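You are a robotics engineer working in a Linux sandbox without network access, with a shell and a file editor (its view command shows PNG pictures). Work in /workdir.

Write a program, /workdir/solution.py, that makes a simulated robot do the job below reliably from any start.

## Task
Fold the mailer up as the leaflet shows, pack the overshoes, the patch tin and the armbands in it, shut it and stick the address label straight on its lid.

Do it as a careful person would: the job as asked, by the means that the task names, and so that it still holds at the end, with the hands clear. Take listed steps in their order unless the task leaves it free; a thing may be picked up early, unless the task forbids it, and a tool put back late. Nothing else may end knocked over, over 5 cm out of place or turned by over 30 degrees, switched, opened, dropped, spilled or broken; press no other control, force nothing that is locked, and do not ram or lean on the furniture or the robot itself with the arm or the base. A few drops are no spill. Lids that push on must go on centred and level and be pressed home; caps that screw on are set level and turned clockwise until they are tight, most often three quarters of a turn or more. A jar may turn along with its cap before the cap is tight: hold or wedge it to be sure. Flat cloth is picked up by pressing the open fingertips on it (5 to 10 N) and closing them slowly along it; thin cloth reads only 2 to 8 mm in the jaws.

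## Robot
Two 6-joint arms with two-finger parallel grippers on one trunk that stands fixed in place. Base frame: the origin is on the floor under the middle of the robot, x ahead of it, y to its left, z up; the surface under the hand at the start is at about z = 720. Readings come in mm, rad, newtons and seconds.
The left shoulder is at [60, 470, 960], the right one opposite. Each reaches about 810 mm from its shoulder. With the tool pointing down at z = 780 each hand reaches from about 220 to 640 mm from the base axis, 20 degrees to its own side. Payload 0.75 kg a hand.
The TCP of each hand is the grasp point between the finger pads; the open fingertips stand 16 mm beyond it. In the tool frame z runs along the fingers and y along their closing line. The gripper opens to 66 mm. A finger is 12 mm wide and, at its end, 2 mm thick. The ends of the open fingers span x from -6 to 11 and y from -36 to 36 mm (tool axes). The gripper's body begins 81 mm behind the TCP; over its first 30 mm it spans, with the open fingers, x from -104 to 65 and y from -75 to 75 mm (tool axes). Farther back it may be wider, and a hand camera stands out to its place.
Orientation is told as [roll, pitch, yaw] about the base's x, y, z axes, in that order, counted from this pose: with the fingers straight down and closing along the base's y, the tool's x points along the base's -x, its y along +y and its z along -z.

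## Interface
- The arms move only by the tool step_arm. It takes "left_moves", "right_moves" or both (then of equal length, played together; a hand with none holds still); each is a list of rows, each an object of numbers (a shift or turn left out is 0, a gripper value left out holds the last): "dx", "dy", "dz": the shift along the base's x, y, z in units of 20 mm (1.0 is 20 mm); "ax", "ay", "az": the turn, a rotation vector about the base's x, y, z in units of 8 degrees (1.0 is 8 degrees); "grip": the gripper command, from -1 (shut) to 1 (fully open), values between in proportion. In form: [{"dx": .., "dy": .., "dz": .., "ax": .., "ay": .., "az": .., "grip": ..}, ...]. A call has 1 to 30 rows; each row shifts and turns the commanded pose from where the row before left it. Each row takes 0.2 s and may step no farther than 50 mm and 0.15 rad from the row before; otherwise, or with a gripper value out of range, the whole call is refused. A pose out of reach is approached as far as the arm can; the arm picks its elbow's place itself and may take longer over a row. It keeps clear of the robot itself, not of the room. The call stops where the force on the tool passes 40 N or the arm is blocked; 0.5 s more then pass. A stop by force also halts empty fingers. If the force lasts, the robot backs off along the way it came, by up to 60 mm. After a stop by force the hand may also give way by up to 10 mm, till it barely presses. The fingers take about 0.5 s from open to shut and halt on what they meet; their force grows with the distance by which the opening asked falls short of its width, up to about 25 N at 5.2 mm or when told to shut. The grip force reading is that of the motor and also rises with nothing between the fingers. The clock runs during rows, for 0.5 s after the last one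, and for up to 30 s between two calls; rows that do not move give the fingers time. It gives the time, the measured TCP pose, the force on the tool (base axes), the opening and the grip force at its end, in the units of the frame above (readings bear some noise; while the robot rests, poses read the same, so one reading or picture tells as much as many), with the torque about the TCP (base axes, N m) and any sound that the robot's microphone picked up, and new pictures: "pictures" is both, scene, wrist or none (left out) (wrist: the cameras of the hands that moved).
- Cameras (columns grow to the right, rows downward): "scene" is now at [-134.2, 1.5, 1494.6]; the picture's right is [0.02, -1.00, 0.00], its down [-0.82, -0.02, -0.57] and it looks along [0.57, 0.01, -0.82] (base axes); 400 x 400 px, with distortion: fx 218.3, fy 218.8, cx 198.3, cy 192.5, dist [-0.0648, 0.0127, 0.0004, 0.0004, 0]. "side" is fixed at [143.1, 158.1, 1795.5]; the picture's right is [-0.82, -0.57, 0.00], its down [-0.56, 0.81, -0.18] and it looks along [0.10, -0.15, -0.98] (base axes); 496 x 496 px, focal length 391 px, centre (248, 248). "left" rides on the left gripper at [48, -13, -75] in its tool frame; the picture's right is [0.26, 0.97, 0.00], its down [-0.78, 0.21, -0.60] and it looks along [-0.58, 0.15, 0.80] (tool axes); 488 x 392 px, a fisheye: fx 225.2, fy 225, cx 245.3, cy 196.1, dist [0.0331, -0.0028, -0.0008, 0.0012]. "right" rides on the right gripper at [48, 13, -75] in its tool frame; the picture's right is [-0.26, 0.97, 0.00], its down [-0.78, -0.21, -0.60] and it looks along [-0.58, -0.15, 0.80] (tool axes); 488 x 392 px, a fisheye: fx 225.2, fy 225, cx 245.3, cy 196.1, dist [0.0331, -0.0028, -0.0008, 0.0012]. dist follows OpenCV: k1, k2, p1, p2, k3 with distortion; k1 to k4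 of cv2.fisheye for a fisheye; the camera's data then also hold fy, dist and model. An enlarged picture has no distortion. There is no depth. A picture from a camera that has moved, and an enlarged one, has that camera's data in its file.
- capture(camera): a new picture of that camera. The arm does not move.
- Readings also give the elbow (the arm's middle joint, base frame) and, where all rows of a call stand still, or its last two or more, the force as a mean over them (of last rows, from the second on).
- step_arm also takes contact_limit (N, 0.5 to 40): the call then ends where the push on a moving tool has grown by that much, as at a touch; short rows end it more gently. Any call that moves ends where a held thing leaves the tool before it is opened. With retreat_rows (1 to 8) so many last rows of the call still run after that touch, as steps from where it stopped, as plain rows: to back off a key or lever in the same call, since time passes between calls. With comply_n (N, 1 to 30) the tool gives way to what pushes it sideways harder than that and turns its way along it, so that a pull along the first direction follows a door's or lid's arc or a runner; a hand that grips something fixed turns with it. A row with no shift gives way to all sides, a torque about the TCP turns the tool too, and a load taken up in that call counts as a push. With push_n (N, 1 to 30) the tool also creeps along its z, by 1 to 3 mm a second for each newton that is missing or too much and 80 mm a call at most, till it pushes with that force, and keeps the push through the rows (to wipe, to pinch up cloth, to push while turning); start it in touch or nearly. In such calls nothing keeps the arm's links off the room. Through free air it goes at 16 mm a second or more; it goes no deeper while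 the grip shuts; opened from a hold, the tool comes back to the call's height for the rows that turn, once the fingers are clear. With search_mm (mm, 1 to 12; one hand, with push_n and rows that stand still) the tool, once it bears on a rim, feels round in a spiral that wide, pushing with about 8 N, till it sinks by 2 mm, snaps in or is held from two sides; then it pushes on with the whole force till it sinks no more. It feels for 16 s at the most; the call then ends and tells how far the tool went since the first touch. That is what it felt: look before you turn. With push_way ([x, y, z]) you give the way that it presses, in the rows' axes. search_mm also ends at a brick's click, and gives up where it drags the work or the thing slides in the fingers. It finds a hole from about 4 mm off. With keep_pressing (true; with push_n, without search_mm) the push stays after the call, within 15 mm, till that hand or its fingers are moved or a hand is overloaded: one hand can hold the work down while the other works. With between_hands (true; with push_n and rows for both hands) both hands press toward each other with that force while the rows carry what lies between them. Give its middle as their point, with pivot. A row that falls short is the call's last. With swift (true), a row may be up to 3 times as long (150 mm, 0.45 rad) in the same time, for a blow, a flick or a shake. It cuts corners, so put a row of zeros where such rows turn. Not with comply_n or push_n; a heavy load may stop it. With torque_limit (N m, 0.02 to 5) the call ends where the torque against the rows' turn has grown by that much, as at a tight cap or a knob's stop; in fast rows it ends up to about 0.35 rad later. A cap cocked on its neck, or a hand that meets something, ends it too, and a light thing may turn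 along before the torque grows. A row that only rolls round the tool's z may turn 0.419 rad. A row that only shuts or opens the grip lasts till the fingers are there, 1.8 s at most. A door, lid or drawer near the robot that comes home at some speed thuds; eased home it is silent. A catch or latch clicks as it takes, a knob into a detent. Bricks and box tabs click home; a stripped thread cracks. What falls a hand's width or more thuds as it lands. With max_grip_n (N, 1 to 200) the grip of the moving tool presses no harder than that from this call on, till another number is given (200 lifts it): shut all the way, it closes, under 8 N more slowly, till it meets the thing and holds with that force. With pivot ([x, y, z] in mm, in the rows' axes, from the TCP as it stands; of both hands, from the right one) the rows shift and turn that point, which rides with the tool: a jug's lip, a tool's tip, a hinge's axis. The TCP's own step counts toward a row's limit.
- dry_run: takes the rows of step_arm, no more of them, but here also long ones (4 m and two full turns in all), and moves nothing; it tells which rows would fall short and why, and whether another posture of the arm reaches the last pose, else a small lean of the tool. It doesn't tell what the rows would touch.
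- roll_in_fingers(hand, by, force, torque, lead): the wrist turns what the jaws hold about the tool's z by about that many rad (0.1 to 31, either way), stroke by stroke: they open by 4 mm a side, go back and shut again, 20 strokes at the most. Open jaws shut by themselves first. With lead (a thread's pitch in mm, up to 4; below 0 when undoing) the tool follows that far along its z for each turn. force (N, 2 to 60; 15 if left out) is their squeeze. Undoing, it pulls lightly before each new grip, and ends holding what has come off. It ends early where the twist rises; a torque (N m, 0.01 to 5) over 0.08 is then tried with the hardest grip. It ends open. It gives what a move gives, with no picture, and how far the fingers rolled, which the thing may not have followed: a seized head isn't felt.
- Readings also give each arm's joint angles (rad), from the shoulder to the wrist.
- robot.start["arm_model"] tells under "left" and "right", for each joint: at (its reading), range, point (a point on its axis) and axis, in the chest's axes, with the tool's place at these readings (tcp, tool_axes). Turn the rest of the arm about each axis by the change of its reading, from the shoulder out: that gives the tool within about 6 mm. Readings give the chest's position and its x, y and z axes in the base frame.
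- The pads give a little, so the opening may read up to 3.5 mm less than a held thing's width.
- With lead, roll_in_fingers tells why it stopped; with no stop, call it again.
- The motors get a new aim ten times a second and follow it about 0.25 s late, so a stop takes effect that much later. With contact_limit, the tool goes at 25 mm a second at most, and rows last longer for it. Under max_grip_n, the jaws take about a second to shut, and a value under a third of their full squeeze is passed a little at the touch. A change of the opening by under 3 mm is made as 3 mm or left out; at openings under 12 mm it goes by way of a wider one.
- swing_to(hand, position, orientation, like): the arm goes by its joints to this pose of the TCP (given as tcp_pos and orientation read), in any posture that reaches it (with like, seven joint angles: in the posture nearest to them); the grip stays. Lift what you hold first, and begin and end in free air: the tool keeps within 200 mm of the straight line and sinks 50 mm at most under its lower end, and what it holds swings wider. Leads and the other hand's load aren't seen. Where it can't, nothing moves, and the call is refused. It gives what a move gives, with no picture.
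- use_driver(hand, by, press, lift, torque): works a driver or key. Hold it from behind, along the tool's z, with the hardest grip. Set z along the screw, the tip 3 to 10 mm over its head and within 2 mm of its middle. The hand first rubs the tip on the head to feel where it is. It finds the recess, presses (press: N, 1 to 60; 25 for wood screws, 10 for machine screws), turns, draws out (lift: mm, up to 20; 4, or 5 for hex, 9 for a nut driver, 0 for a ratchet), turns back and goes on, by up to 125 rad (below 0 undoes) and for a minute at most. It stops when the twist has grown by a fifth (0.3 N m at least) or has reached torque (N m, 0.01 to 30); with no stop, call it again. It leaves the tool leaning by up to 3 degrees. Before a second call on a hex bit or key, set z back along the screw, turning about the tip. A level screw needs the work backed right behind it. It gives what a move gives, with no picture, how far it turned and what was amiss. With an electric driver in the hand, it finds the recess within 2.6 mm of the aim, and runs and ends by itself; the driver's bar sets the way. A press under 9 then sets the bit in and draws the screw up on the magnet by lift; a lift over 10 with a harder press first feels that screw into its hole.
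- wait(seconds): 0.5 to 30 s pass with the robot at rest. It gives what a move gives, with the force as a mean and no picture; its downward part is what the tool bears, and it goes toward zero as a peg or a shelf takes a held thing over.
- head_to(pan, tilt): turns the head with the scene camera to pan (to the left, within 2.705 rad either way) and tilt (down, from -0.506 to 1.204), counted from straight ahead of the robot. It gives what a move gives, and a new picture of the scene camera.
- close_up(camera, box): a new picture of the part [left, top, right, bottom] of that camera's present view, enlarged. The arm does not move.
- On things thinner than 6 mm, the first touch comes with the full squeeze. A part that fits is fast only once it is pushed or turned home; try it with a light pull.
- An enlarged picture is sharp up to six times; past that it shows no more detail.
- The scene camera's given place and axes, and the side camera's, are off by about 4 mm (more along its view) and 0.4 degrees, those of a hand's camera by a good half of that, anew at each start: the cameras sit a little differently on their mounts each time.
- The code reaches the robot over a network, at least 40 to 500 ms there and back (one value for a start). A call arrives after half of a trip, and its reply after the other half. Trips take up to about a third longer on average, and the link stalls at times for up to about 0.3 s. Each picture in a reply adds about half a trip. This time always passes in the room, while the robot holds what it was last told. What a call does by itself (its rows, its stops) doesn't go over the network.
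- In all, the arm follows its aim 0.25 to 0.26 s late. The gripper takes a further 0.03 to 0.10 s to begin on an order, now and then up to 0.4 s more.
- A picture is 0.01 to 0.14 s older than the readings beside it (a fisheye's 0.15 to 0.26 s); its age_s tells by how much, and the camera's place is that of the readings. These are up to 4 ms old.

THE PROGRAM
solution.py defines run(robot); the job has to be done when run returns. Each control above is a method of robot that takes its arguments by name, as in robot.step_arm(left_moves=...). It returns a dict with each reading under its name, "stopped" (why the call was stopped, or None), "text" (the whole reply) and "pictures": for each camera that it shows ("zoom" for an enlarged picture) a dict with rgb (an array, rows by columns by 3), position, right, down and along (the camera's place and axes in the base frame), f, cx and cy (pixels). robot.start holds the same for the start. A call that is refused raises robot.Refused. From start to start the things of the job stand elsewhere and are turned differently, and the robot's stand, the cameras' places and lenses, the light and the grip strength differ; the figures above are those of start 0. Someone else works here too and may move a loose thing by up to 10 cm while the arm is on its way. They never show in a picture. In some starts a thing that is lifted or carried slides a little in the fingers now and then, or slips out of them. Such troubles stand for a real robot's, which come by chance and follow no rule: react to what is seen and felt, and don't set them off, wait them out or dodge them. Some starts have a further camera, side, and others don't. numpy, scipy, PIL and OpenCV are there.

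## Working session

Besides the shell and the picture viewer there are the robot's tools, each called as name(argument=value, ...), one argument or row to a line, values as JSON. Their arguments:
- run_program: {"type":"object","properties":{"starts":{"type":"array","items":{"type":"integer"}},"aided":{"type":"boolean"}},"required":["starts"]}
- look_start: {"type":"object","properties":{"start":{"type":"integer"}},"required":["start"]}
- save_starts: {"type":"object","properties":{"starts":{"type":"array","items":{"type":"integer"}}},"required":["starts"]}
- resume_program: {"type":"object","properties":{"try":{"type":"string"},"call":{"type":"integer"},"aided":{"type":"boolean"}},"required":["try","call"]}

Start 0 reads:
time_s: 0.0
left_tcp_pos: [397.3, 368.8, 1001.9]
left_orientation: [0.005, 0.009, 0.0]
left_force: [-1.0, 0.4, -0.5]
left_ft_torque: [-0.01, -0.05, 0.02]
left_opening: 66.0
left_finger_force: 0.1
left_joint angles: [0.293, 0.002, 0.0, 1.765, -0.002, 1.388, 0.291]
left_elbow: [117.0, 453.0, 1259.9]
right_tcp_pos: [286.7, -43.1, 1018.5]
right_orientation: [-0.013, 0.005, 0.0]
right_force: [-0.1, -0.3, -0.7]
right_ft_torque: [-0.01, -0.04, 0.0]
right_opening: 66.0
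right_finger_force: 0.1
right_joint angles: [1.082, 0.459, 0.0, 1.059, 0.0, 1.637, 1.082]
right_elbow: [148.0, -305.0, 1203.1]
chest position: [0.1, -0.0, 960.0]
chest axes: [[1.0, 0.0004, 0.0], [-0.0004, 1.0, 0.0], [0.0, 0.0, 1.0]]
head pan, tilt: [0.021, 0.96]
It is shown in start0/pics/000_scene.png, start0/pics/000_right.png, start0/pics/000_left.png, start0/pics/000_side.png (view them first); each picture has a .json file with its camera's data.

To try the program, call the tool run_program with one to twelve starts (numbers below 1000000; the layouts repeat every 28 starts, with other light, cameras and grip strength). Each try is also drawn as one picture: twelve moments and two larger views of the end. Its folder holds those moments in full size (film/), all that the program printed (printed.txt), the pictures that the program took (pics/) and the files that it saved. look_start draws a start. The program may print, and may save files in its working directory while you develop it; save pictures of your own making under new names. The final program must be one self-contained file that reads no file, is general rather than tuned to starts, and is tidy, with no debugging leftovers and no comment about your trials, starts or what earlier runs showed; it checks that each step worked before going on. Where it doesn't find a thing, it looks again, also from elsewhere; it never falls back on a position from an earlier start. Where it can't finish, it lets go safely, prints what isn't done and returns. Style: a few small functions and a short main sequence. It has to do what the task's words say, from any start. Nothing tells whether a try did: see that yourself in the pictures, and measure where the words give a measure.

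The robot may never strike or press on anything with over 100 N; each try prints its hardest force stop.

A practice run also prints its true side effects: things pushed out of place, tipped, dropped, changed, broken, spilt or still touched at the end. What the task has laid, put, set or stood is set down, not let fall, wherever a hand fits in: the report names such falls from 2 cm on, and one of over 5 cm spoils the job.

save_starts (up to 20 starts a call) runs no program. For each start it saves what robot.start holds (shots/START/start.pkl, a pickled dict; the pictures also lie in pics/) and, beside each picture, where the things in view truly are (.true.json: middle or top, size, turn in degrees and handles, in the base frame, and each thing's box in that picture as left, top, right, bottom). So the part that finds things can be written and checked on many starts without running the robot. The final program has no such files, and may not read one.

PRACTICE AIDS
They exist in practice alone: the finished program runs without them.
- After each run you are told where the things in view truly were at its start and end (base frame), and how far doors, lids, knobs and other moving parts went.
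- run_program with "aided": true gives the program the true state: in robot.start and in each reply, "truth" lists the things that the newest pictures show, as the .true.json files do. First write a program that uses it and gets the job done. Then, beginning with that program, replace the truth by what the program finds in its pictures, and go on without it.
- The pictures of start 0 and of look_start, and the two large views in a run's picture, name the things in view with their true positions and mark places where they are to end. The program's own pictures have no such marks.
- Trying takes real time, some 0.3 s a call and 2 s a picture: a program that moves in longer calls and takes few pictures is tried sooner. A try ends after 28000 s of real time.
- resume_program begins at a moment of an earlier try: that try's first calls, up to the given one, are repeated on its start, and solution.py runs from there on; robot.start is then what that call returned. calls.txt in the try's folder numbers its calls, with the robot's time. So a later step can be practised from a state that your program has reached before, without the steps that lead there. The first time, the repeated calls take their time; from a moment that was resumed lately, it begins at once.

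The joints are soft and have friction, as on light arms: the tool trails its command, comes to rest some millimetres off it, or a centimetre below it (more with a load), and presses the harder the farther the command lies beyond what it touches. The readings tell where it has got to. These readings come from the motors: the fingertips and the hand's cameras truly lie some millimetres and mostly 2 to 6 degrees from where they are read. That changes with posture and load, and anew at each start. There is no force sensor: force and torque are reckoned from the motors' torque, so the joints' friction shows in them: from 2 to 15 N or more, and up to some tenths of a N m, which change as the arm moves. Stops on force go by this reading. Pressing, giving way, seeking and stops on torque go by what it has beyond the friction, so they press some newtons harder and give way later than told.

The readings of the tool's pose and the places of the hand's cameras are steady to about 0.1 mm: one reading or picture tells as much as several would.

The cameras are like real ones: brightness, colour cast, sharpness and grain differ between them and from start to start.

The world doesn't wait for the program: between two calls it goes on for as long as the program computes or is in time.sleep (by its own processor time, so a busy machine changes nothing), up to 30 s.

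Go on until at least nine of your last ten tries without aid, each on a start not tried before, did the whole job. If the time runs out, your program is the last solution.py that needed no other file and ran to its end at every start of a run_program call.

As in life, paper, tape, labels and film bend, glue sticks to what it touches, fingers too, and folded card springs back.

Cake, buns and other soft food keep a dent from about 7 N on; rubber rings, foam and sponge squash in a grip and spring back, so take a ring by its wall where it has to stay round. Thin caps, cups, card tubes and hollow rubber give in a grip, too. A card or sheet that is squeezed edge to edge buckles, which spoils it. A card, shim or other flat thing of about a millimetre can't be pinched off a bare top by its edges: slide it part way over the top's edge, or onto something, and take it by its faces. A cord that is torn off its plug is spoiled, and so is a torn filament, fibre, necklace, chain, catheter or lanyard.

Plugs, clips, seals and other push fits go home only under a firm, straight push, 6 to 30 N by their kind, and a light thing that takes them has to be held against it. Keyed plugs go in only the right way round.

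```bash
cd /workdir; ls -laR . | head -60; cat start0/pics/*.json
```

```text
.:
total 16
drwxr-xr-x  4 agent agent 4096 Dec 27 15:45 .
drwxr-xr-x 22 root  root  4096 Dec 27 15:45 ..
drwxr-xr-x  2 agent agent 4096 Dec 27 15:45 pics
drwxr-xr-x  3 agent agent 4096 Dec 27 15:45 start0

./pics:
total 8
drwxr-xr-x 2 agent agent 4096 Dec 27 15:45 .
drwxr-xr-x 4 agent agent 4096 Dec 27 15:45 ..

./start0:
total 12
drwxr-xr-x 3 agent agent 4096 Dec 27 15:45 .
drwxr-xr-x 4 agent agent 4096 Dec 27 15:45 ..
drwxr-xr-x 2 agent agent 4096 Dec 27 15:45 pics

./start0/pics:
total 1228
drwxr-xr-x 2 agent agent   4096 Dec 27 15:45 .
drwxr-xr-x 3 agent agent   4096 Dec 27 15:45 ..
-rw-r--r-- 1 agent agent    273 Jan  1  1970 000_left.json
-rw-r--r-- 1 agent agent 254111 Jan  1  1970 000_left.png
-rw-r--r-- 1 agent agent    274 Jan  1  1970 000_right.json
-rw-r--r-- 1 agent agent 302417 Jan  1  1970 000_right.png
-rw-r--r-- 1 agent agent    272 Jan  1  1970 000_scene.json
-rw-r--r-- 1 agent agent 227745 Jan  1  1970 000_scene.png
-rw-r--r-- 1 agent agent    196 Jan  1  1970 000_side.json
-rw-r--r-- 1 agent agent 441222 Jan  1  1970 000_side.png
{"position": [350.0, 355.8, 1077.1], "right": [-0.2536, 0.9673, 0.0061], "down": [0.7823, 0.2014, 0.5895], "along": [0.5691, 0.1543, -0.8077], "f": 225.2, "cx": 245.3, "cy": 196.1, "fy": 225.0, "dist": [0.0331, -0.0028, -0.0008, 0.0012], "model": "fisheye", "age_s": 0.195}{"position": [239.7, -30.5, 1093.7], "right": [0.257, 0.9663, -0.0142], "down": [0.7797, -0.1986, 0.5939], "along": [0.5711, -0.1637, -0.8044], "f": 225.2, "cx": 245.3, "cy": 196.1, "fy": 225.0, "dist": [0.0331, -0.0028, -0.0008, 0.0012], "model": "fisheye", "age_s": 0.261}{"position": [-134.2, 1.5, 1494.6], "right": [0.0214, -0.9998, 0.0], "down": [-0.8186, -0.0175, -0.574], "along":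 [0.5739, 0.0123, -0.8188], "f": 218.3, "cx": 198.3, "cy": 192.5, "fy": 218.8, "dist": [-0.0648, 0.0127, 0.0004, 0.0004, 0], "model": "radial", "age_s": 0.027}{"position": [143.1, 158.1, 1795.5], "right": [-0.8194, -0.5732, 0.0], "down": [-0.5636, 0.8058, -0.182], "along": [0.1043, -0.1491, -0.9833], "f": 390.6, "cx": 248.0, "cy": 248.0, "age_s": 0.035}
```

View /workdir/start0/pics/000_scene.png

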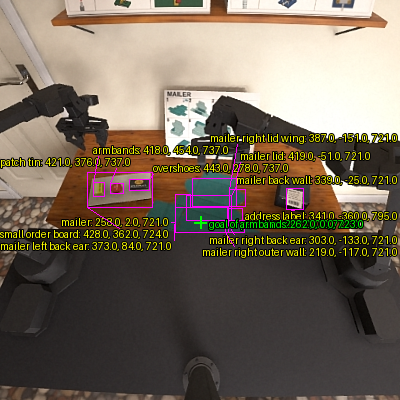

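View /workdir/start0/pics/000_side.png

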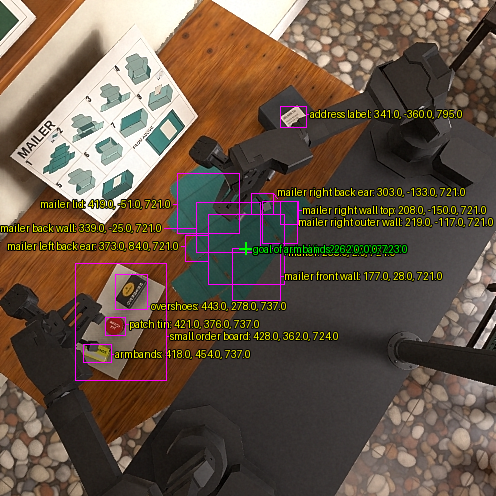

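View /workdir/start0/pics/000_left.png

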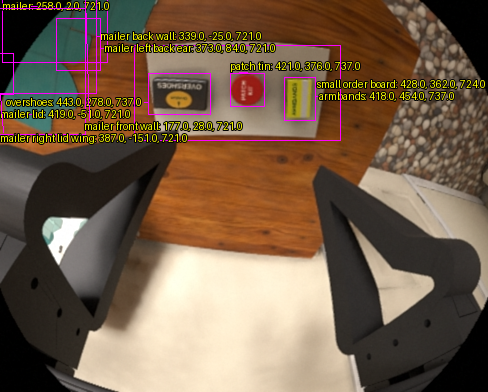

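View /workdir/start0/pics/000_right.png

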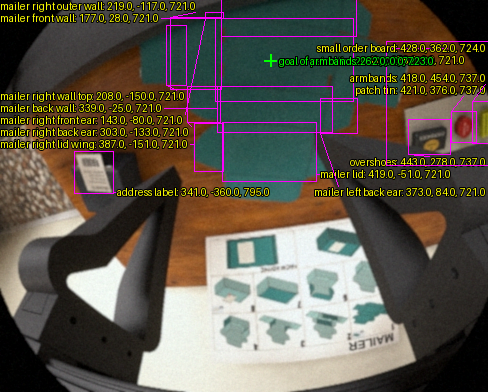

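save_starts(
  starts=[0,1,2,3,4,5,6,7,8,9,10,11,12,13,14,15,16,17,18,19],
)

```text
shots/0: start.pkl, pics/000_scene.true.json, pics/000_right.true.json, pics/000_left.true.json, pics/000_side.true.json
shots/1: start.pkl, pics/000_scene.true.json, pics/000_right.true.json, pics/000_left.true.json, pics/000_side.true.json
shots/2: start.pkl, pics/000_scene.true.json, pics/000_right.true.json, pics/000_left.true.json, pics/000_side.true.json
shots/3: start.pkl, pics/000_scene.true.json, pics/000_right.true.json, pics/000_left.true.json, pics/000_side.true.json
shots/4: start.pkl, pics/000_scene.true.json, pics/000_right.true.json, pics/000_left.true.json, pics/000_side.true.json
shots/5: start.pkl, pics/000_scene.true.json, pics/000_right.true.json, pics/000_left.true.json, pics/000_side.true.json
shots/6: start.pkl, pics/000_scene.true.json, pics/000_right.true.json, pics/000_left.true.json, pics/000_side.true.json
shots/7: start.pkl, pics/000_scene.true.json, pics/000_right.true.json, pics/000_left.true.json, pics/000_side.true.json
shots/8: start.pkl, pics/000_scene.true.json, pics/000_right.true.json, pics/000_left.true.json, pics/000_side.true.json
shots/9: start.pkl, pics/000_scene.true.json, pics/000_right.true.json, pics/000_left.true.json, pics/000_side.true.json
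shots/10: start.pkl, pics/000_scene.true.json, pics/000_right.true.json, pics/000_left.true.json, pics/000_side.true.json
shots/11: start.pkl, pics/000_scene.true.json, pics/000_right.true.json, pics/000_left.true.json, pics/000_side.true.json
shots/12: start.pkl, pics/000_scene.true.json, pics/000_right.true.json, pics/000_left.true.json, pics/000_side.true.json
shots/13: start.pkl, pics/000_scene.true.json, pics/000_right.true.json, pics/000_left.true.json, pics/000_side.true.json
shots/14: start.pkl, pics/000_scene.true.json, pics/000_right.true.json, pics/000_left.true.json, pics/000_side.true.json
shots/15: start.pkl, pics/000_scene.true.json, pics/000_right.true.json, pics/000_left.true.json, pics/000_side.true.json
shots/16: start.pkl, pics/000_scene.true.json, pics/000_right.true.json, pics/000_left.true.json, pics/000_side.true.json
shots/17: start.pkl, pics/000_scene.true.json, pics/000_right.true.json, pics/000_left.true.json, pics/000_side.true.json
shots/18: start.pkl, pics/000_scene.true.json, pics/000_right.true.json, pics/000_left.true.json, pics/000_side.true.json
shots/19: start.pkl, pics/000_scene.true.json, pics/000_right.true.json, pics/000_left.true.json, pics/000_side.true.json
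```

```bash
cd /workdir; ls -R shots/0; cat shots/0/pics/*side*.true.json; nproc; free -g; python3 -c "import cv2, scipy, numpy; print(cv2.__version__, scipy.__version__, numpy.__version__)"; pip list 2>/dev/null
```

```text
shots/0:
pics
start.pkl

shots/0/pics:
000_left.json
000_left.png
000_left.true.json
000_right.json
000_right.png
000_right.true.json
000_scene.json
000_scene.png
000_scene.true.json
000_side.json
000_side.png
000_side.true.json
{"time_s": 0.0, "things": [{"name": "mailer", "centre": [258.0, 2.0, 721.0], "size": [186.0, 108.0, 3.0], "yaw": -108.0, "tilt": 0, "foot_top_z": [720.0, 723.0], "box": [208, 214, 284, 284]}, {"name": "overshoes", "centre": [443.0, 278.0, 737.0], "size": [85.0, 48.0, 17.0], "yaw": -86.0, "tilt": 0, "foot_top_z": [729.0, 746.0], "box": [115, 274, 147, 309]}, {"name": "mailer inside", "top": [262.0, 0.0, 723.0], "size": [142.0, 81.0], "yaw": -108.0}, {"name": "patch tin", "centre": [421.0, 376.0, 737.0], "size": [48.0, 48.0, 16.0], "yaw": -170.0, "tilt": 0, "foot_top_z": [729.0, 745.0], "box": [105, 317, 125, 335]}, {"name": "armbands", "centre": [418.0, 454.0, 737.0], "size": [60.0, 36.0, 16.0], "yaw": -165.0, "tilt": 0, "foot_top_z": [729.0, 745.0], "box": [83, 344, 111, 362]}, {"name": "address label", "centre": [341.0, -360.0, 795.0], "size": [60.0, 80.0, 0.0], "yaw": -108.0, "tilt": 0, "foot_top_z": [794.0, 796.0], "box": [280, 106, 306, 127]}, {"name": "small order board", "centre": [428.0, 362.0, 724.0], "size": [150.0, 270.0, 9.0], "yaw": -170.0, "tilt": 0, "foot_top_z": [720.0, 729.0], "box": [75, 263, 166, 380]}, {"name": "mailer back wall", "centre": [339.0, -25.0, 721.0], "moves": "turns", "axis": [-0.31, -0.95, 0.0], "pivot": [309.0, -15.0, 721.0], "now": -0.0, "shut_open": [90.0, 0.0], "box": [196, 202, 260, 252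]}, {"name": "mailer right back ear", "centre": [303.0, -133.0, 721.0], "handles": [[293.0, -149.0, 721.0]], "moves": "turns", "axis": [-0.95, 0.31, 0.0], "pivot": [312.0, -111.0, 721.0], "now": 0.0, "shut_open": [90.0, 0.0], "box": [251, 193, 273, 214]}, {"name": "mailer right outer wall", "centre": [219.0, -117.0, 721.0], "moves": "turns", "axis": [-0.95, 0.31, 0.0], "pivot": [229.0, -87.0, 721.0], "now": -0.0, "shut_open": [90.0, 0.0], "box": [262, 201, 297, 243]}, {"name": "mailer right wall top", "centre": [208.0, -150.0, 721.0], "moves": "turns", "axis": [-0.95, 0.31, 0.0], "pivot": [209.0, -147.0, 721.0], "now": 0.0, "shut_open": [90.0, 0.0], "box": [280, 201, 298, 224]}, {"name": "mailer lid", "centre": [419.0, -51.0, 721.0], "moves": "turns", "axis": [-0.31, -0.95, 0.0], "pivot": [369.0, -35.0, 721.0], "now": -0.0, "shut_open": [90.0, 0.0], "box": [177, 173, 239, 233]}, {"name": "mailer front wall", "centre": [177.0, 28.0, 721.0], "moves": "turns", "axis": [0.31, 0.95, 0.0], "pivot": [207.0, 18.0, 721.0], "now": -0.0, "shut_open": [90.0, 0.0], "box": [232, 248, 280, 300]}, {"name": "mailer right lid wing", "centre": [387.0, -151.0, 721.0], "handles": [[389.0, -176.0, 721.0]], "moves": "turns", "axis": [-0.95, 0.31, 0.0], "pivot": [392.0, -128.0, 721.0], "now": 0.0, "shut_open": [90.0, 0.0]}, {"name": "mailer right front ear", "centre": [143.0, -80.0, 721.0], "handles": [[141.0, -99.0, 721.0]], "moves": "turns", "axis": [-0.95, 0.31, 0.0], "pivot": [148.0, -57.0, 721.0], "now": -0.0, "shut_open": [90.0, 0.0]}, {"name": "mailer left back ear", "centre": [373.0, 84.0, 721.0], "handles": [[375.0, 102.0, 721.0]], "moves": "turns", "axis": [0.95, -0.31, 0.0], "pivot": [368.0, 60.0, 721.0], "now": 0.0, "shut_open": [90.0, 0.0], "box": [185, 235, 208, 261]}]}2
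               total        used        free      shared  buff/cache   available
Mem:               3           0           3           0           0           3
Swap:              0           0           0
4.12.0 1.16.1 2.3.5
```

save_starts(
  starts=[20,21,22,23,24,25,26,27,28,29,30,31,32,33,34,35,36,37,38,39],
)

```text
shots/20: start.pkl, pics/000_scene.true.json, pics/000_right.true.json, pics/000_left.true.json, pics/000_side.true.json
shots/21: start.pkl, pics/000_scene.true.json, pics/000_right.true.json, pics/000_left.true.json, pics/000_side.true.json
shots/22: start.pkl, pics/000_scene.true.json, pics/000_right.true.json, pics/000_left.true.json, pics/000_side.true.json
shots/23: start.pkl, pics/000_scene.true.json, pics/000_right.true.json, pics/000_left.true.json, pics/000_side.true.json
shots/24: start.pkl, pics/000_scene.true.json, pics/000_right.true.json, pics/000_left.true.json, pics/000_side.true.json
shots/25: start.pkl, pics/000_scene.true.json, pics/000_right.true.json, pics/000_left.true.json, pics/000_side.true.json
shots/26: start.pkl, pics/000_scene.true.json, pics/000_right.true.json, pics/000_left.true.json, pics/000_side.true.json
shots/27: start.pkl, pics/000_scene.true.json, pics/000_right.true.json, pics/000_left.true.json, pics/000_side.true.json
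shots/28: start.pkl, pics/000_scene.true.json, pics/000_right.true.json, pics/000_left.true.json, pics/000_side.true.json
shots/29: start.pkl, pics/000_scene.true.json, pics/000_right.true.json, pics/000_left.true.json, pics/000_side.true.json
shots/30: start.pkl, pics/000_scene.true.json, pics/000_right.true.json, pics/000_left.true.json, pics/000_side.true.json
shots/31: start.pkl, pics/000_scene.true.json, pics/000_right.true.json, pics/000_left.true.json, pics/000_side.true.json
shots/32: start.pkl, pics/000_scene.true.json, pics/000_right.true.json, pics/000_left.true.json, pics/000_side.true.json
shots/33: start.pkl, pics/000_scene.true.json, pics/000_right.true.json, pics/000_left.true.json, pics/000_side.true.json
shots/34: start.pkl, pics/000_scene.true.json, pics/000_right.true.json, pics/000_left.true.json, pics/000_side.true.json
shots/35: start.pkl, pics/000_scene.true.json, pics/000_right.true.json, pics/000_left.true.json, pics/000_side.true.json
shots/36: start.pkl, pics/000_scene.true.json, pics/000_right.true.json, pics/000_left.true.json, pics/000_side.true.json
shots/37: start.pkl, pics/000_scene.true.json, pics/000_right.true.json, pics/000_left.true.json, pics/000_side.true.json
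shots/38: start.pkl, pics/000_scene.true.json, pics/000_right.true.json, pics/000_left.true.json, pics/000_side.true.json
shots/39: start.pkl, pics/000_scene.true.json, pics/000_right.true.json, pics/000_left.true.json, pics/000_side.true.json
```

```bash
cd /workdir; mkdir -p tools; cat > tools/truth.py <<'E'
import glob, json
def truth(s):
    T={}
    for f in glob.glob(f'/workdir/shots/{s}/pics/*.true.json'):
        for t in json.load(open(f))['things']: T[t['name']]=t
    return T
E
python3 -c "
import sys; sys.path.insert(0,'tools')
from truth import *
import pickle
names=set()
for s in range(40):
    T=truth(s); names|=set(T)
    st=pickle.load(open(f'shots/{s}/start.pkl','rb'))
    print(s,list(st['pictures']), st['left_tcp_pos'], st['right_tcp_pos'], st['head pan, tilt'])
    for n in ['mailer','overshoes','patch tin','armbands','address label','small order board']:
        if n in T: print('    ',n,T[n]['centre'],T[n]['size'],T[n]['yaw'])
print(names)
"; python3 -c "
import sys,pkgutil
print([m.name for m in pkgutil.iter_modules() if 'site-packages' in str(m.module_finder)])"; which gcc g++ cc
```

```text
0 ['scene', 'right', 'left', 'side'] [397.3, 368.8, 1001.9] [286.7, -43.1, 1018.5] [0.021, 0.96]
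     mailer [258.0, 2.0, 721.0] [186.0, 108.0, 3.0] -108.0
     overshoes [443.0, 278.0, 737.0] [85.0, 48.0, 17.0] -86.0
     patch tin [421.0, 376.0, 737.0] [48.0, 48.0, 16.0] -170.0
     armbands [418.0, 454.0, 737.0] [60.0, 36.0, 16.0] -165.0
     address label [341.0, -360.0, 795.0] [60.0, 80.0, 0.0] -108.0
     small order board [428.0, 362.0, 724.0] [150.0, 270.0, 9.0] -170.0
1 ['scene', 'right', 'left', 'side'] [332.2, 480.4, 956.5] [285.7, 45.5, 963.8] [0.143, 1.077]
     mailer [307.0, 70.0, 721.0] [186.0, 108.0, 3.0] -112.0
     overshoes [426.0, 524.0, 737.0] [85.0, 48.0, 17.0] 160.0
     patch tin [525.0, 505.0, 737.0] [48.0, 48.0, 16.0] 76.0
     armbands [598.0, 477.0, 737.0] [60.0, 36.0, 16.0] 81.0
     address label [452.0, -229.0, 795.0] [60.0, 80.0, 0.0] -79.0
     small order board [509.0, 504.0, 724.0] [150.0, 270.0, 9.0] 76.0
2 ['scene', 'right', 'left', 'side'] [479.3, 332.6, 989.7] [285.7, -49.0, 1041.8] [0.017, 0.906]
     mailer [314.0, -65.0, 721.0] [186.0, 108.0, 3.0] -97.0
     overshoes [429.0, 435.0, 737.0] [85.0, 48.0, 17.0] 122.0
     patch tin [494.0, 359.0, 737.0] [48.0, 48.0, 16.0] 38.0
     armbands [534.0, 291.0, 737.0] [60.0, 36.0, 16.0] 43.0
     address label [397.0, -398.0, 795.0] [60.0, 80.0, 0.0] -89.0
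     small order board [481.0, 368.0, 724.0] [150.0, 270.0, 9.0] 38.0
3 ['scene', 'right', 'left', 'side'] [445.5, 247.5, 970.8] [351.3, -41.4, 1015.3] [-0.086, 0.946]
     mailer [294.0, -15.0, 721.0] [186.0, 108.0, 3.0] -81.0
     overshoes [373.0, 239.0, 737.0] [85.0, 48.0, 17.0] -134.0
     patch tin [430.0, 321.0, 737.0] [48.0, 48.0, 16.0] 142.0
     armbands [486.0, 377.0, 737.0] [60.0, 36.0, 16.0] 147.0
     address label [346.0, -404.0, 795.0] [60.0, 80.0, 0.0] -125.0
     small order board [425.0, 306.0, 724.0] [150.0, 270.0, 9.0] 142.0
4 ['scene', 'right', 'left', 'side'] [387.3, 429.3, 965.0] [287.0, 35.6, 929.0] [0.138, 1.079]
     mailer [330.0, 117.0, 721.0] [186.0, 108.0, 3.0] -96.0
     overshoes [556.0, 453.0, 737.0] [85.0, 48.0, 17.0] -11.0
     patch tin [456.0, 456.0, 737.0] [48.0, 48.0, 16.0] -95.0
     armbands [379.0, 473.0, 737.0] [60.0, 36.0, 16.0] -90.0
     address label [324.0, -282.0, 795.0] [60.0, 80.0, 0.0] -102.0
     small order board [471.0, 460.0, 724.0] [150.0, 270.0, 9.0] -95.0
5 ['scene', 'right', 'left', 'side'] [272.4, 398.7, 1062.5] [284.7, 51.0, 929.2] [0.162, 0.894]
     mailer [306.0, 122.0, 721.0] [186.0, 108.0, 3.0] -89.0
     overshoes [486.0, 478.0, 737.0] [85.0, 48.0, 17.0] 6.0
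     patch tin [389.0, 452.0, 737.0] [48.0, 48.0, 16.0] -78.0
     armbands [311.0, 446.0, 737.0] [60.0, 36.0, 16.0] -73.0
     address label [408.0, -204.0, 795.0] [60.0, 80.0, 0.0] -87.0
6 ['scene', 'right', 'left', 'side'] [351.3, 458.7, 968.9] [285.1, 48.8, 929.0] [0.236, 1.189]
     mailer [319.0, 95.0, 721.0] [186.0, 108.0, 3.0] -63.0
     overshoes [386.0, 594.0, 737.0] [85.0, 48.0, 17.0] 98.0
     patch tin [416.0, 498.0, 737.0] [48.0, 48.0, 16.0] 14.0
     armbands [425.0, 420.0, 737.0] [60.0, 36.0, 16.0] 19.0
     address label [348.0, -239.0, 795.0] [60.0, 80.0, 0.0] -82.0
     small order board [407.0, 511.0, 724.0] [150.0, 270.0, 9.0] 14.0
7 ['scene', 'right', 'left', 'side'] [381.5, 451.1, 1021.9] [353.6, 0.2, 975.2] [0.134, 0.855]
     mailer [360.0, 132.0, 721.0] [186.0, 108.0, 3.0] -77.0
     overshoes [592.0, 469.0, 737.0] [85.0, 48.0, 17.0] -24.0
     patch tin [495.0, 495.0, 737.0] [48.0, 48.0, 16.0] -108.0
     armbands [424.0, 528.0, 737.0] [60.0, 36.0, 16.0] -103.0
     address label [379.0, -217.0, 795.0] [60.0, 80.0, 0.0] -87.0
     small order board [511.0, 495.0, 724.0] [150.0, 270.0, 9.0] -108.0
8 ['scene', 'right', 'left', 'side'] [343.0, 407.9, 983.1] [287.8, 28.0, 974.9] [0.066, 0.979]
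     mailer [328.0, 90.0, 721.0] [186.0, 108.0, 3.0] -106.0
     overshoes [546.0, 366.0, 737.0] [85.0, 48.0, 17.0] -43.0
     patch tin [463.0, 422.0, 737.0] [48.0, 48.0, 16.0] -127.0
     armbands [407.0, 477.0, 737.0] [60.0, 36.0, 16.0] -122.0
     address label [374.0, -312.0, 795.0] [60.0, 80.0, 0.0] -109.0
     small order board [478.0, 417.0, 724.0] [150.0, 270.0, 9.0] -127.0
9 ['scene', 'right', 'left', 'side'] [421.6, 411.8, 958.4] [288.0, 8.0, 929.3] [0.185, 1.136]
     mailer [333.0, 29.0, 721.0] [186.0, 108.0, 3.0] -91.0
     overshoes [394.0, 490.0, 737.0] [85.0, 48.0, 17.0] 93.0
     patch tin [415.0, 392.0, 737.0] [48.0, 48.0, 16.0] 9.0
     armbands [418.0, 314.0, 737.0] [60.0, 36.0, 16.0] 14.0
     address label [368.0, -263.0, 795.0] [60.0, 80.0, 0.0] -118.0
     small order board [408.0, 406.0, 724.0] [150.0, 270.0, 9.0] 9.0
10 ['scene', 'right', 'left', 'side'] [403.8, 278.9, 955.7] [400.0, -121.0, 952.0] [-0.063, 1.08]
     mailer [272.0, -42.0, 721.0] [186.0, 108.0, 3.0] -80.0
     overshoes [510.0, 415.0, 737.0] [85.0, 48.0, 17.0] 54.0
     patch tin [465.0, 326.0, 737.0] [48.0, 48.0, 16.0] -30.0
     armbands [417.0, 263.0, 737.0] [60.0, 36.0, 16.0] -25.0
     address label [370.0, -368.0, 795.0] [60.0, 80.0, 0.0] -74.0
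     small order board [468.0, 341.0, 724.0] [150.0, 270.0, 9.0] -30.0
11 ['scene', 'right', 'left', 'side'] [448.0, 344.9, 972.8] [353.0, -24.4, 971.1] [-0.037, 1.171]
     mailer [282.0, 44.0, 721.0] [186.0, 108.0, 3.0] -62.0
     overshoes [368.0, 354.0, 737.0] [85.0, 48.0, 17.0] -172.0
     patch tin [464.0, 383.0, 737.0] [48.0, 48.0, 16.0] 104.0
     armbands [543.0, 391.0, 737.0] [60.0, 36.0, 16.0] 109.0
     address label [412.0, -313.0, 795.0] [60.0, 80.0, 0.0] -61.0
     small order board [451.0, 374.0, 724.0] [150.0, 270.0, 9.0] 104.0
12 ['scene', 'right', 'left', 'side'] [365.4, 416.9, 1036.6] [353.0, -18.9, 999.0] [0.105, 1.084]
     mailer [267.0, 29.0, 721.0] [186.0, 108.0, 3.0] -75.0
     overshoes [443.0, 344.0, 737.0] [85.0, 48.0, 17.0] -104.0
     patch tin [451.0, 443.0, 737.0] [48.0, 48.0, 16.0] 172.0
     armbands [472.0, 519.0, 737.0] [60.0, 36.0, 16.0] 177.0
     address label [346.0, -250.0, 795.0] [60.0, 80.0, 0.0] -82.0
     small order board [454.0, 428.0, 724.0] [150.0, 270.0, 9.0] 172.0
13 ['scene', 'right', 'left', 'side'] [389.6, 358.4, 1047.5] [289.3, 10.6, 930.2] [-0.045, 1.0]
     mailer [285.0, 41.0, 721.0] [186.0, 108.0, 3.0] -93.0
     overshoes [239.0, 368.0, 737.0] [85.0, 48.0, 17.0] 164.0
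     patch tin [339.0, 357.0, 737.0] [48.0, 48.0, 16.0] 80.0
     armbands [414.0, 334.0, 737.0] [60.0, 36.0, 16.0] 85.0
     address label [380.0, -321.0, 795.0] [60.0, 80.0, 0.0] -60.0
14 ['scene', 'right', 'left', 'side'] [348.5, 310.0, 965.6] [351.8, -38.0, 1004.5] [0.042, 0.888]
     mailer [302.0, 36.0, 721.0] [186.0, 108.0, 3.0] -95.0
     overshoes [413.0, 337.0, 737.0] [85.0, 48.0, 17.0] -113.0
     patch tin [437.0, 434.0, 737.0] [48.0, 48.0, 16.0] 163.0
     armbands [469.0, 506.0, 737.0] [60.0, 36.0, 16.0] 168.0
     address label [339.0, -334.0, 795.0] [60.0, 80.0, 0.0] -117.0
     small order board [437.0, 418.0, 724.0] [150.0, 270.0, 9.0] 163.0
15 ['scene', 'right', 'left', 'side'] [461.1, 378.6, 963.7] [352.7, -27.4, 988.6] [-0.044, 1.199]
     mailer [268.0, -32.0, 721.0] [186.0, 108.0, 3.0] -112.0
     overshoes [333.0, 418.0, 737.0] [85.0, 48.0, 17.0] 141.0
     patch tin [420.0, 368.0, 737.0] [48.0, 48.0, 16.0] 57.0
     armbands [480.0, 317.0, 737.0] [60.0, 36.0, 16.0] 62.0
     address label [322.0, -405.0, 795.0] [60.0, 80.0, 0.0] -121.0
     small order board [404.0, 372.0, 724.0] [150.0, 270.0, 9.0] 57.0
16 ['scene', 'right', 'left', 'side'] [450.8, 359.6, 989.9] [351.3, -42.2, 983.7] [-0.005, 1.154]
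     mailer [269.0, -24.0, 721.0] [186.0, 108.0, 3.0] -122.0
     overshoes [357.0, 317.0, 737.0] [85.0, 48.0, 17.0] -155.0
     patch tin [440.0, 373.0, 737.0] [48.0, 48.0, 16.0] 121.0
     armbands [512.0, 404.0, 737.0] [60.0, 36.0, 16.0] 126.0
     address label [359.0, -361.0, 795.0] [60.0, 80.0, 0.0] -84.0
     small order board [430.0, 361.0, 724.0] [150.0, 270.0, 9.0] 121.0
17 ['scene', 'right', 'left', 'side'] [397.0, 420.8, 976.5] [287.9, 25.4, 928.7] [0.133, 1.155]
     mailer [283.0, 107.0, 721.0] [186.0, 108.0, 3.0] -68.0
     overshoes [519.0, 462.0, 737.0] [85.0, 48.0, 17.0] -37.0
     patch tin [431.0, 510.0, 737.0] [48.0, 48.0, 16.0] -121.0
     armbands [369.0, 560.0, 737.0] [60.0, 36.0, 16.0] -116.0
     address label [376.0, -264.0, 795.0] [60.0, 80.0, 0.0] -73.0
     small order board [446.0, 507.0, 724.0] [150.0, 270.0, 9.0] -121.0
18 ['scene', 'right', 'left', 'side'] [314.4, 327.6, 1046.2] [289.1, 14.1, 969.9] [0.176, 0.787]
     mailer [314.0, 136.0, 721.0] [186.0, 108.0, 3.0] -84.0
     overshoes [601.0, 455.0, 737.0] [85.0, 48.0, 17.0] -22.0
     patch tin [504.0, 477.0, 737.0] [48.0, 48.0, 16.0] -106.0
     armbands [431.0, 508.0, 737.0] [60.0, 36.0, 16.0] -101.0
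     address label [462.0, -229.0, 795.0] [60.0, 80.0, 0.0] -111.0
19 ['scene', 'right', 'left', 'side'] [314.3, 483.2, 1007.1] [288.2, 28.8, 965.7] [0.11, 0.887]
     mailer [250.0, 48.0, 721.0] [186.0, 108.0, 3.0] -95.0
     overshoes [507.0, 448.0, 737.0] [85.0, 48.0, 17.0] -9.0
     patch tin [407.0, 449.0, 737.0] [48.0, 48.0, 16.0] -93.0
     armbands [330.0, 464.0, 737.0] [60.0, 36.0, 16.0] -88.0
     address label [311.0, -262.0, 795.0] [60.0, 80.0, 0.0] -105.0
20 ['scene', 'right', 'left', 'side'] [391.9, 219.5, 1027.0] [340.0, -99.1, 973.5] [-0.054, 1.105]
     mailer [303.0, -63.0, 721.0] [186.0, 108.0, 3.0] -109.0
     overshoes [413.0, 260.0, 737.0] [85.0, 48.0, 17.0] -152.0
     patch tin [494.0, 320.0, 737.0] [48.0, 48.0, 16.0] 124.0
     armbands [564.0, 355.0, 737.0] [60.0, 36.0, 16.0] 129.0
     address label [402.0, -432.0, 795.0] [60.0, 80.0, 0.0] -129.0
21 ['scene', 'right', 'left', 'side'] [362.2, 210.4, 1055.4] [332.1, -122.2, 1043.8] [-0.038, 1.065]
     mailer [319.0, -119.0, 721.0] [186.0, 108.0, 3.0] -103.0
     overshoes [512.0, 261.0, 737.0] [85.0, 48.0, 17.0] -46.0
     patch tin [433.0, 322.0, 737.0] [48.0, 48.0, 16.0] -130.0
     armbands [380.0, 380.0, 737.0] [60.0, 36.0, 16.0] -125.0
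     address label [456.0, -407.0, 795.0] [60.0, 80.0, 0.0] -68.0
     small order board [447.0, 316.0, 724.0] [150.0, 270.0, 9.0] -130.0
22 ['scene', 'right', 'left', 'side'] [415.2, 396.0, 1054.6] [288.6, 6.8, 929.2] [0.145, 0.944]
     mailer [331.0, 53.0, 721.0] [186.0, 108.0, 3.0] -96.0
     overshoes [395.0, 439.0, 737.0] [85.0, 48.0, 17.0] 136.0
     patch tin [476.0, 380.0, 737.0] [48.0, 48.0, 16.0] 52.0
     armbands [531.0, 324.0, 737.0] [60.0, 36.0, 16.0] 57.0
     address label [437.0, -248.0, 795.0] [60.0, 80.0, 0.0] -100.0
23 ['scene', 'right', 'left', 'side'] [357.7, 442.2, 976.9] [289.5, 13.9, 992.5] [0.269, 1.196]
     mailer [251.0, 26.0, 721.0] [186.0, 108.0, 3.0] -105.0
     overshoes [385.0, 551.0, 737.0] [85.0, 48.0, 17.0] 101.0
     patch tin [419.0, 456.0, 737.0] [48.0, 48.0, 16.0] 17.0
     armbands [432.0, 379.0, 737.0] [60.0, 36.0, 16.0] 22.0
     address label [367.0, -271.0, 795.0] [60.0, 80.0, 0.0] -77.0
     small order board [410.0, 469.0, 724.0] [150.0, 270.0, 9.0] 17.0
24 ['scene', 'right', 'left', 'side'] [429.1, 415.9, 1010.3] [351.5, -40.7, 989.5] [0.075, 0.84]
     mailer [281.0, 0.0, 721.0] [186.0, 108.0, 3.0] -87.0
     overshoes [562.0, 356.0, 737.0] [85.0, 48.0, 17.0] -33.0
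     patch tin [471.0, 397.0, 737.0] [48.0, 48.0, 16.0] -117.0
     armbands [406.0, 441.0, 737.0] [60.0, 36.0, 16.0] -112.0
     address label [352.0, -295.0, 795.0] [60.0, 80.0, 0.0] -118.0
     small order board [486.0, 394.0, 724.0] [150.0, 270.0, 9.0] -117.0
25 ['scene', 'right', 'left', 'side'] [379.4, 435.9, 954.2] [287.9, 26.2, 960.5] [0.108, 1.201]
     mailer [279.0, 100.0, 721.0] [186.0, 108.0, 3.0] -53.0
     overshoes [428.0, 486.0, 737.0] [85.0, 48.0, 17.0] 3.0
     patch tin [330.0, 466.0, 737.0] [48.0, 48.0, 16.0] -81.0
     armbands [252.0, 463.0, 737.0] [60.0, 36.0, 16.0] -76.0
     address label [390.0, -278.0, 795.0] [60.0, 80.0, 0.0] -51.0
     small order board [344.0, 473.0, 724.0] [150.0, 270.0, 9.0] -81.0
26 ['scene', 'right', 'left', 'side'] [396.2, 421.1, 977.8] [288.7, 16.1, 929.0] [0.054, 1.052]
     mailer [273.0, 14.0, 721.0] [186.0, 108.0, 3.0] -62.0
     overshoes [466.0, 433.0, 737.0] [85.0, 48.0, 17.0] 6.0
     patch tin [369.0, 408.0, 737.0] [48.0, 48.0, 16.0] -78.0
     armbands [291.0, 401.0, 737.0] [60.0, 36.0, 16.0] -73.0
     address label [391.0, -356.0, 795.0] [60.0, 80.0, 0.0] -97.0
     small order board [383.0, 416.0, 724.0] [150.0, 270.0, 9.0] -78.0
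27 ['scene', 'right', 'left', 'side'] [384.5, 460.5, 1014.1] [287.8, 28.2, 969.5] [0.227, 0.855]
     mailer [290.0, 170.0, 721.0] [186.0, 108.0, 3.0] -113.0
     overshoes [305.0, 523.0, 737.0] [85.0, 48.0, 17.0] 177.0
     patch tin [405.0, 534.0, 737.0] [48.0, 48.0, 16.0] 93.0
     armbands [483.0, 529.0, 737.0] [60.0, 36.0, 16.0] 98.0
     address label [396.0, -242.0, 795.0] [60.0, 80.0, 0.0] -63.0
     small order board [390.0, 528.0, 724.0] [150.0, 270.0, 9.0] 93.0
28 ['scene', 'right', 'left', 'side'] [345.3, 319.7, 991.9] [287.1, -38.3, 930.3] [0.007, 0.873]
     mailer [258.0, 1.0, 721.0] [186.0, 108.0, 3.0] -108.0
     overshoes [443.0, 278.0, 737.0] [85.0, 48.0, 17.0] -86.0
     patch tin [421.0, 375.0, 737.0] [48.0, 48.0, 16.0] -170.0
     armbands [418.0, 454.0, 737.0] [60.0, 36.0, 16.0] -165.0
     address label [341.0, -360.0, 795.0] [60.0, 80.0, 0.0] -108.0
29 ['scene', 'right', 'left', 'side'] [408.8, 416.9, 1008.8] [287.7, 29.9, 929.5] [0.222, 0.965]
     mailer [307.0, 70.0, 721.0] [186.0, 108.0, 3.0] -112.0
     overshoes [426.0, 524.0, 737.0] [85.0, 48.0, 17.0] 160.0
     patch tin [525.0, 505.0, 737.0] [48.0, 48.0, 16.0] 76.0
     armbands [598.0, 477.0, 737.0] [60.0, 36.0, 16.0] 81.0
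     address label [452.0, -229.0, 795.0] [60.0, 80.0, 0.0] -79.0
30 ['scene', 'right', 'left', 'side'] [327.0, 261.3, 1057.7] [344.6, -80.4, 991.5] [0.017, 0.85]
     mailer [314.0, -65.0, 721.0] [186.0, 108.0, 3.0] -97.0
     overshoes [429.0, 435.0, 737.0] [85.0, 48.0, 17.0] 122.0
     patch tin [494.0, 359.0, 737.0] [48.0, 48.0, 16.0] 38.0
     armbands [534.0, 291.0, 737.0] [60.0, 36.0, 16.0] 43.0
     address label [397.0, -398.0, 795.0] [60.0, 80.0, 0.0] -89.0
31 ['scene', 'right', 'left', 'side'] [418.7, 326.7, 996.1] [350.9, -44.9, 997.4] [-0.07, 0.913]
     mailer [294.0, -15.0, 721.0] [186.0, 108.0, 3.0] -81.0
     overshoes [373.0, 239.0, 737.0] [85.0, 48.0, 17.0] -134.0
     patch tin [430.0, 321.0, 737.0] [48.0, 48.0, 16.0] 142.0
     armbands [486.0, 377.0, 737.0] [60.0, 36.0, 16.0] 147.0
     address label [346.0, -403.0, 795.0] [60.0, 80.0, 0.0] -125.0
     small order board [425.0, 306.0, 724.0] [150.0, 270.0, 9.0] 142.0
32 ['scene', 'right', 'left', 'side'] [272.2, 397.3, 969.8] [289.3, -5.0, 930.1] [0.211, 1.0]
     mailer [330.0, 117.0, 721.0] [186.0, 108.0, 3.0] -96.0
     overshoes [556.0, 453.0, 737.0] [85.0, 48.0, 17.0] -11.0
     patch tin [456.0, 456.0, 737.0] [48.0, 48.0, 16.0] -95.0
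     armbands [379.0, 473.0, 737.0] [60.0, 36.0, 16.0] -90.0
     address label [324.0, -282.0, 795.0] [60.0, 80.0, 0.0] -102.0
33 ['scene', 'right', 'left', 'side'] [347.0, 378.8, 1026.0] [289.6, 13.8, 1038.0] [0.195, 0.977]
     mailer [306.0, 122.0, 721.0] [186.0, 108.0, 3.0] -89.0
     overshoes [486.0, 478.0, 737.0] [85.0, 48.0, 17.0] 6.0
     patch tin [389.0, 452.0, 737.0] [48.0, 48.0, 16.0] -78.0
     armbands [311.0, 446.0, 737.0] [60.0, 36.0, 16.0] -73.0
     address label [408.0, -204.0, 795.0] [60.0, 80.0, 0.0] -87.0
     small order board [403.0, 460.0, 724.0] [150.0, 270.0, 9.0] -78.0
34 ['scene', 'right', 'left', 'side'] [313.2, 366.9, 1010.6] [285.3, 45.9, 928.7] [0.199, 1.114]
     mailer [319.0, 95.0, 721.0] [186.0, 108.0, 3.0] -63.0
     overshoes [386.0, 594.0, 737.0] [85.0, 48.0, 17.0] 98.0
     patch tin [416.0, 498.0, 737.0] [48.0, 48.0, 16.0] 14.0
     armbands [425.0, 420.0, 737.0] [60.0, 36.0, 16.0] 19.0
     address label [348.0, -239.0, 795.0] [60.0, 80.0, 0.0] -82.0
35 ['scene', 'right', 'left', 'side'] [348.9, 461.1, 997.3] [353.3, 10.3, 961.6] [0.147, 0.841]
     mailer [360.0, 132.0, 721.0] [186.0, 108.0, 3.0] -77.0
     overshoes [592.0, 469.0, 737.0] [85.0, 48.0, 17.0] -24.0
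     patch tin [495.0, 495.0, 737.0] [48.0, 48.0, 16.0] -108.0
     armbands [424.0, 528.0, 737.0] [60.0, 36.0, 16.0] -103.0
     address label [379.0, -217.0, 795.0] [60.0, 80.0, 0.0] -87.0
     small order board [511.0, 495.0, 724.0] [150.0, 270.0, 9.0] -108.0
36 ['scene', 'right', 'left', 'side'] [337.4, 324.1, 977.1] [353.4, 2.4, 971.5] [0.073, 0.902]
     mailer [328.0, 90.0, 721.0] [186.0, 108.0, 3.0] -106.0
     overshoes [546.0, 366.0, 737.0] [85.0, 48.0, 17.0] -43.0
     patch tin [463.0, 422.0, 737.0] [48.0, 48.0, 16.0] -127.0
     armbands [407.0, 477.0, 737.0] [60.0, 36.0, 16.0] -122.0
     address label [374.0, -312.0, 795.0] [60.0, 80.0, 0.0] -109.0
37 ['scene', 'right', 'left', 'side'] [328.4, 358.6, 1031.3] [288.9, -2.6, 996.5] [0.098, 1.086]
     mailer [333.0, 29.0, 721.0] [186.0, 108.0, 3.0] -91.0
     overshoes [394.0, 490.0, 737.0] [85.0, 48.0, 17.0] 93.0
     patch tin [415.0, 392.0, 737.0] [48.0, 48.0, 16.0] 9.0
     armbands [418.0, 314.0, 737.0] [60.0, 36.0, 16.0] 14.0
     address label [368.0, -263.0, 795.0] [60.0, 80.0, 0.0] -118.0
     small order board [408.0, 406.0, 724.0] [150.0, 270.0, 9.0] 9.0
38 ['scene', 'right', 'left', 'side'] [463.3, 372.5, 1027.2] [339.1, -101.3, 991.9] [-0.019, 0.885]
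     mailer [272.0, -42.0, 721.0] [186.0, 108.0, 3.0] -80.0
     overshoes [510.0, 415.0, 737.0] [85.0, 48.0, 17.0] 54.0
     patch tin [465.0, 326.0, 737.0] [48.0, 48.0, 16.0] -30.0
     armbands [417.0, 263.0, 737.0] [60.0, 36.0, 16.0] -25.0
     address label [370.0, -368.0, 795.0] [60.0, 80.0, 0.0] -74.0
     small order board [468.0, 341.0, 724.0] [150.0, 270.0, 9.0] -30.0
39 ['scene', 'right', 'left', 'side'] [370.7, 390.9, 1049.0] [353.3, -20.3, 962.3] [0.066, 1.011]
     mailer [282.0, 44.0, 721.0] [186.0, 108.0, 3.0] -62.0
     overshoes [368.0, 354.0, 737.0] [85.0, 48.0, 17.0] -172.0
     patch tin [464.0, 383.0, 737.0] [48.0, 48.0, 16.0] 104.0
     armbands [543.0, 391.0, 737.0] [60.0, 36.0, 16.0] 109.0
     address label [412.0, -313.0, 795.0] [60.0, 80.0, 0.0] -61.0
{'small order board', 'label feeder', 'mailer front wall', 'mailer right lid wing', 'mailer left lid wing', 'mailer left outer wall', 'mailer left back ear', 'armbands', 'mailer right inner wall', 'mailer inside', 'mailer right back ear', 'mailer left inner wall', 'patch tin', 'mailer back wall', 'mailer lid', 'mailer tuck flap', 'address label', 'mailer right wall top', 'mailer left front ear', 'overshoes', 'mailer right outer wall', 'mailer right front ear', 'mailer left wall top', 'mailer'}
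['OpenGL', 'PIL', 'absl', 'etils', 'fsspec', 'glfw', 'importlib_resources', 'mujoco', 'numpy', 'scipy', 'typing_extensions', 'zipp']which: no gcc in (/usr/local/sbin:/usr/local/bin:/usr/sbin:/usr/bin:/sbin:/bin)
which: no g++ in (/usr/local/sbin:/usr/local/bin:/usr/sbin:/usr/bin:/sbin:/bin)
which: no cc in (/usr/local/sbin:/usr/local/bin:/usr/sbin:/usr/bin:/sbin:/bin)
```

```bash
cd /workdir; python3 -c "
import sys; sys.path.insert(0,'tools')
from truth import *
import numpy as np
# all parts in the mailer frame
P={}
for s in range(40):
    T=truth(s)
    m=T['mailer']; a=np.radians(m['yaw']); c=np.array(m['centre'])
    R=np.array([[np.cos(a),np.sin(a),0],[-np.sin(a),np.cos(a),0],[0,0,1]])
    for n,t in T.items():
        if 'pivot' in t:
            P.setdefault(n,[]).append(np.r_[R@(np.array(t['centre'])-c),R@(np.array(t['pivot'])-c),R@np.array(t['axis']),R@(np.array(t.get('handles',[c])[0])-c),t['shut_open']])
    if 'label feeder' in T: print(s,T['label feeder'],T['address label'])
np.set_printoptions(precision=1,suppress=True,linewidth=200)
for n in sorted(P): print(n,len(P[n]),np.mean(P[n],0))
"
cat > solution.py <<'E'
import numpy as np
def run(robot):
    print(robot.start['text'])
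    r=robot.step_arm(right_moves=[{'dy':-2.0}]*8,left_moves=[{'dy':0.5}]*8)
    print(r['text'])
    r=robot.head_to(pan=0.0,tilt=0.75)
    r=robot.close_up(camera='scene',box=[140,100,280,240])
    print(r['text'])
    r=robot.close_up(camera='side',box=[0,40,200,240])
    r=robot.close_up(camera='side',box=[10,90,95,175])
    r=robot.close_up(camera='side',box=[70,50,155,135])
    r=robot.close_up(camera='side',box=[50,130,135,215])
    r=robot.close_up(camera='side',box=[100,90,185,175])
    r=robot.close_up(camera='side',box=[150,150,340,340])
    r=robot.close_up(camera='side',box=[245,70,330,155])
    r=robot.close_up(camera='side',box=[60,260,180,380])
    r=robot.capture(camera='right')
    r=robot.head_to(pan=0.0,tilt=1.0)
    r=robot.close_up(camera='scene',box=[130,140,280,290])
    print(r['text'])
E
```

```text
7 {'name': 'label feeder', 'centre': [421.0, -214.0, 757.0], 'size': [120.0, 118.0, 75.0], 'yaw': -87.0, 'tilt': 0, 'foot_top_z': [720.0, 795.0]} {'name': 'address label', 'centre': [379.0, -217.0, 795.0], 'size': [60.0, 80.0, 0.0], 'yaw': -87.0, 'tilt': 0, 'foot_top_z': [794.0, 796.0]}
mailer back wall 39 [ 0.  85.7  0.  -0.  54.   0.   1.   0.   0.   0.   0.   0.  90.   0. ]
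mailer front wall 34 [  0.1 -85.3   0.    0.  -54.    0.   -1.   -0.    0.    0.    0.    0.   90.    0. ]
mailer left back ear 19 [-113.9   83.8    0.   -90.    86.     0.    -0.     1.     0.  -132.    79.9    0.    90.     0. ]
mailer left front ear 14 [-113.6  -84.1    0.   -89.7  -86.3    0.    -0.     1.     0.  -131.7  -80.3    0.    90.     0. ]
mailer left inner wall 10 [-194.1    0.2    0.  -162.9    0.5    0.     0.     1.     0.  -217.2    0.5    0.    90.     0. ]
mailer left lid wing 6 [-105.7  169.3    0.   -82.5  167.4    0.    -0.     1.     0.  -128.6  179.8    0.    90.     0. ]
mailer left outer wall 21 [-125.1   -0.1    0.   -93.2   -0.1    0.    -0.     1.     0.     0.     0.     0.    90.     0. ]
mailer left wall top 12 [-159.9    0.1    0.  -156.5   -0.     0.    -0.     1.     0.     0.     0.     0.    90.     0. ]
mailer lid 19 [ -0.  169.3   0.    0.1 116.9   0.    1.   -0.    0.    0.    0.    0.   90.    0. ]
mailer right back ear 40 [113.8  84.2   0.   90.   86.3   0.    0.   -1.    0.  132.   80.3   0.   90.    0. ]
mailer right front ear 33 [113.7 -84.1   0.   90.  -86.4   0.   -0.   -1.    0.  132.  -80.2   0.   90.    0. ]
mailer right inner wall 24 [194.1  -0.2   0.  163.3  -0.    0.   -0.   -1.    0.  217.6   0.    0.   90.    0. ]
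mailer right lid wing 26 [105.1 169.8   0.   82.1 167.9   0.   -0.   -1.    0.  128.1 180.1   0.   90.    0. ]
mailer right outer wall 38 [125.1  -0.    0.   93.4   0.1   0.   -0.   -1.    0.    0.    0.    0.   90.    0. ]
mailer right wall top 36 [159.8  -0.1   0.  156.5   0.1   0.   -0.   -1.    0.    0.    0.    0.   90.    0. ]
mailer tuck flap 1 [ -0.6 249.9   0.   -0.6 221.5   0.    1.   -0.    0.   -0.1 270.1   0.   90.    0. ]
```

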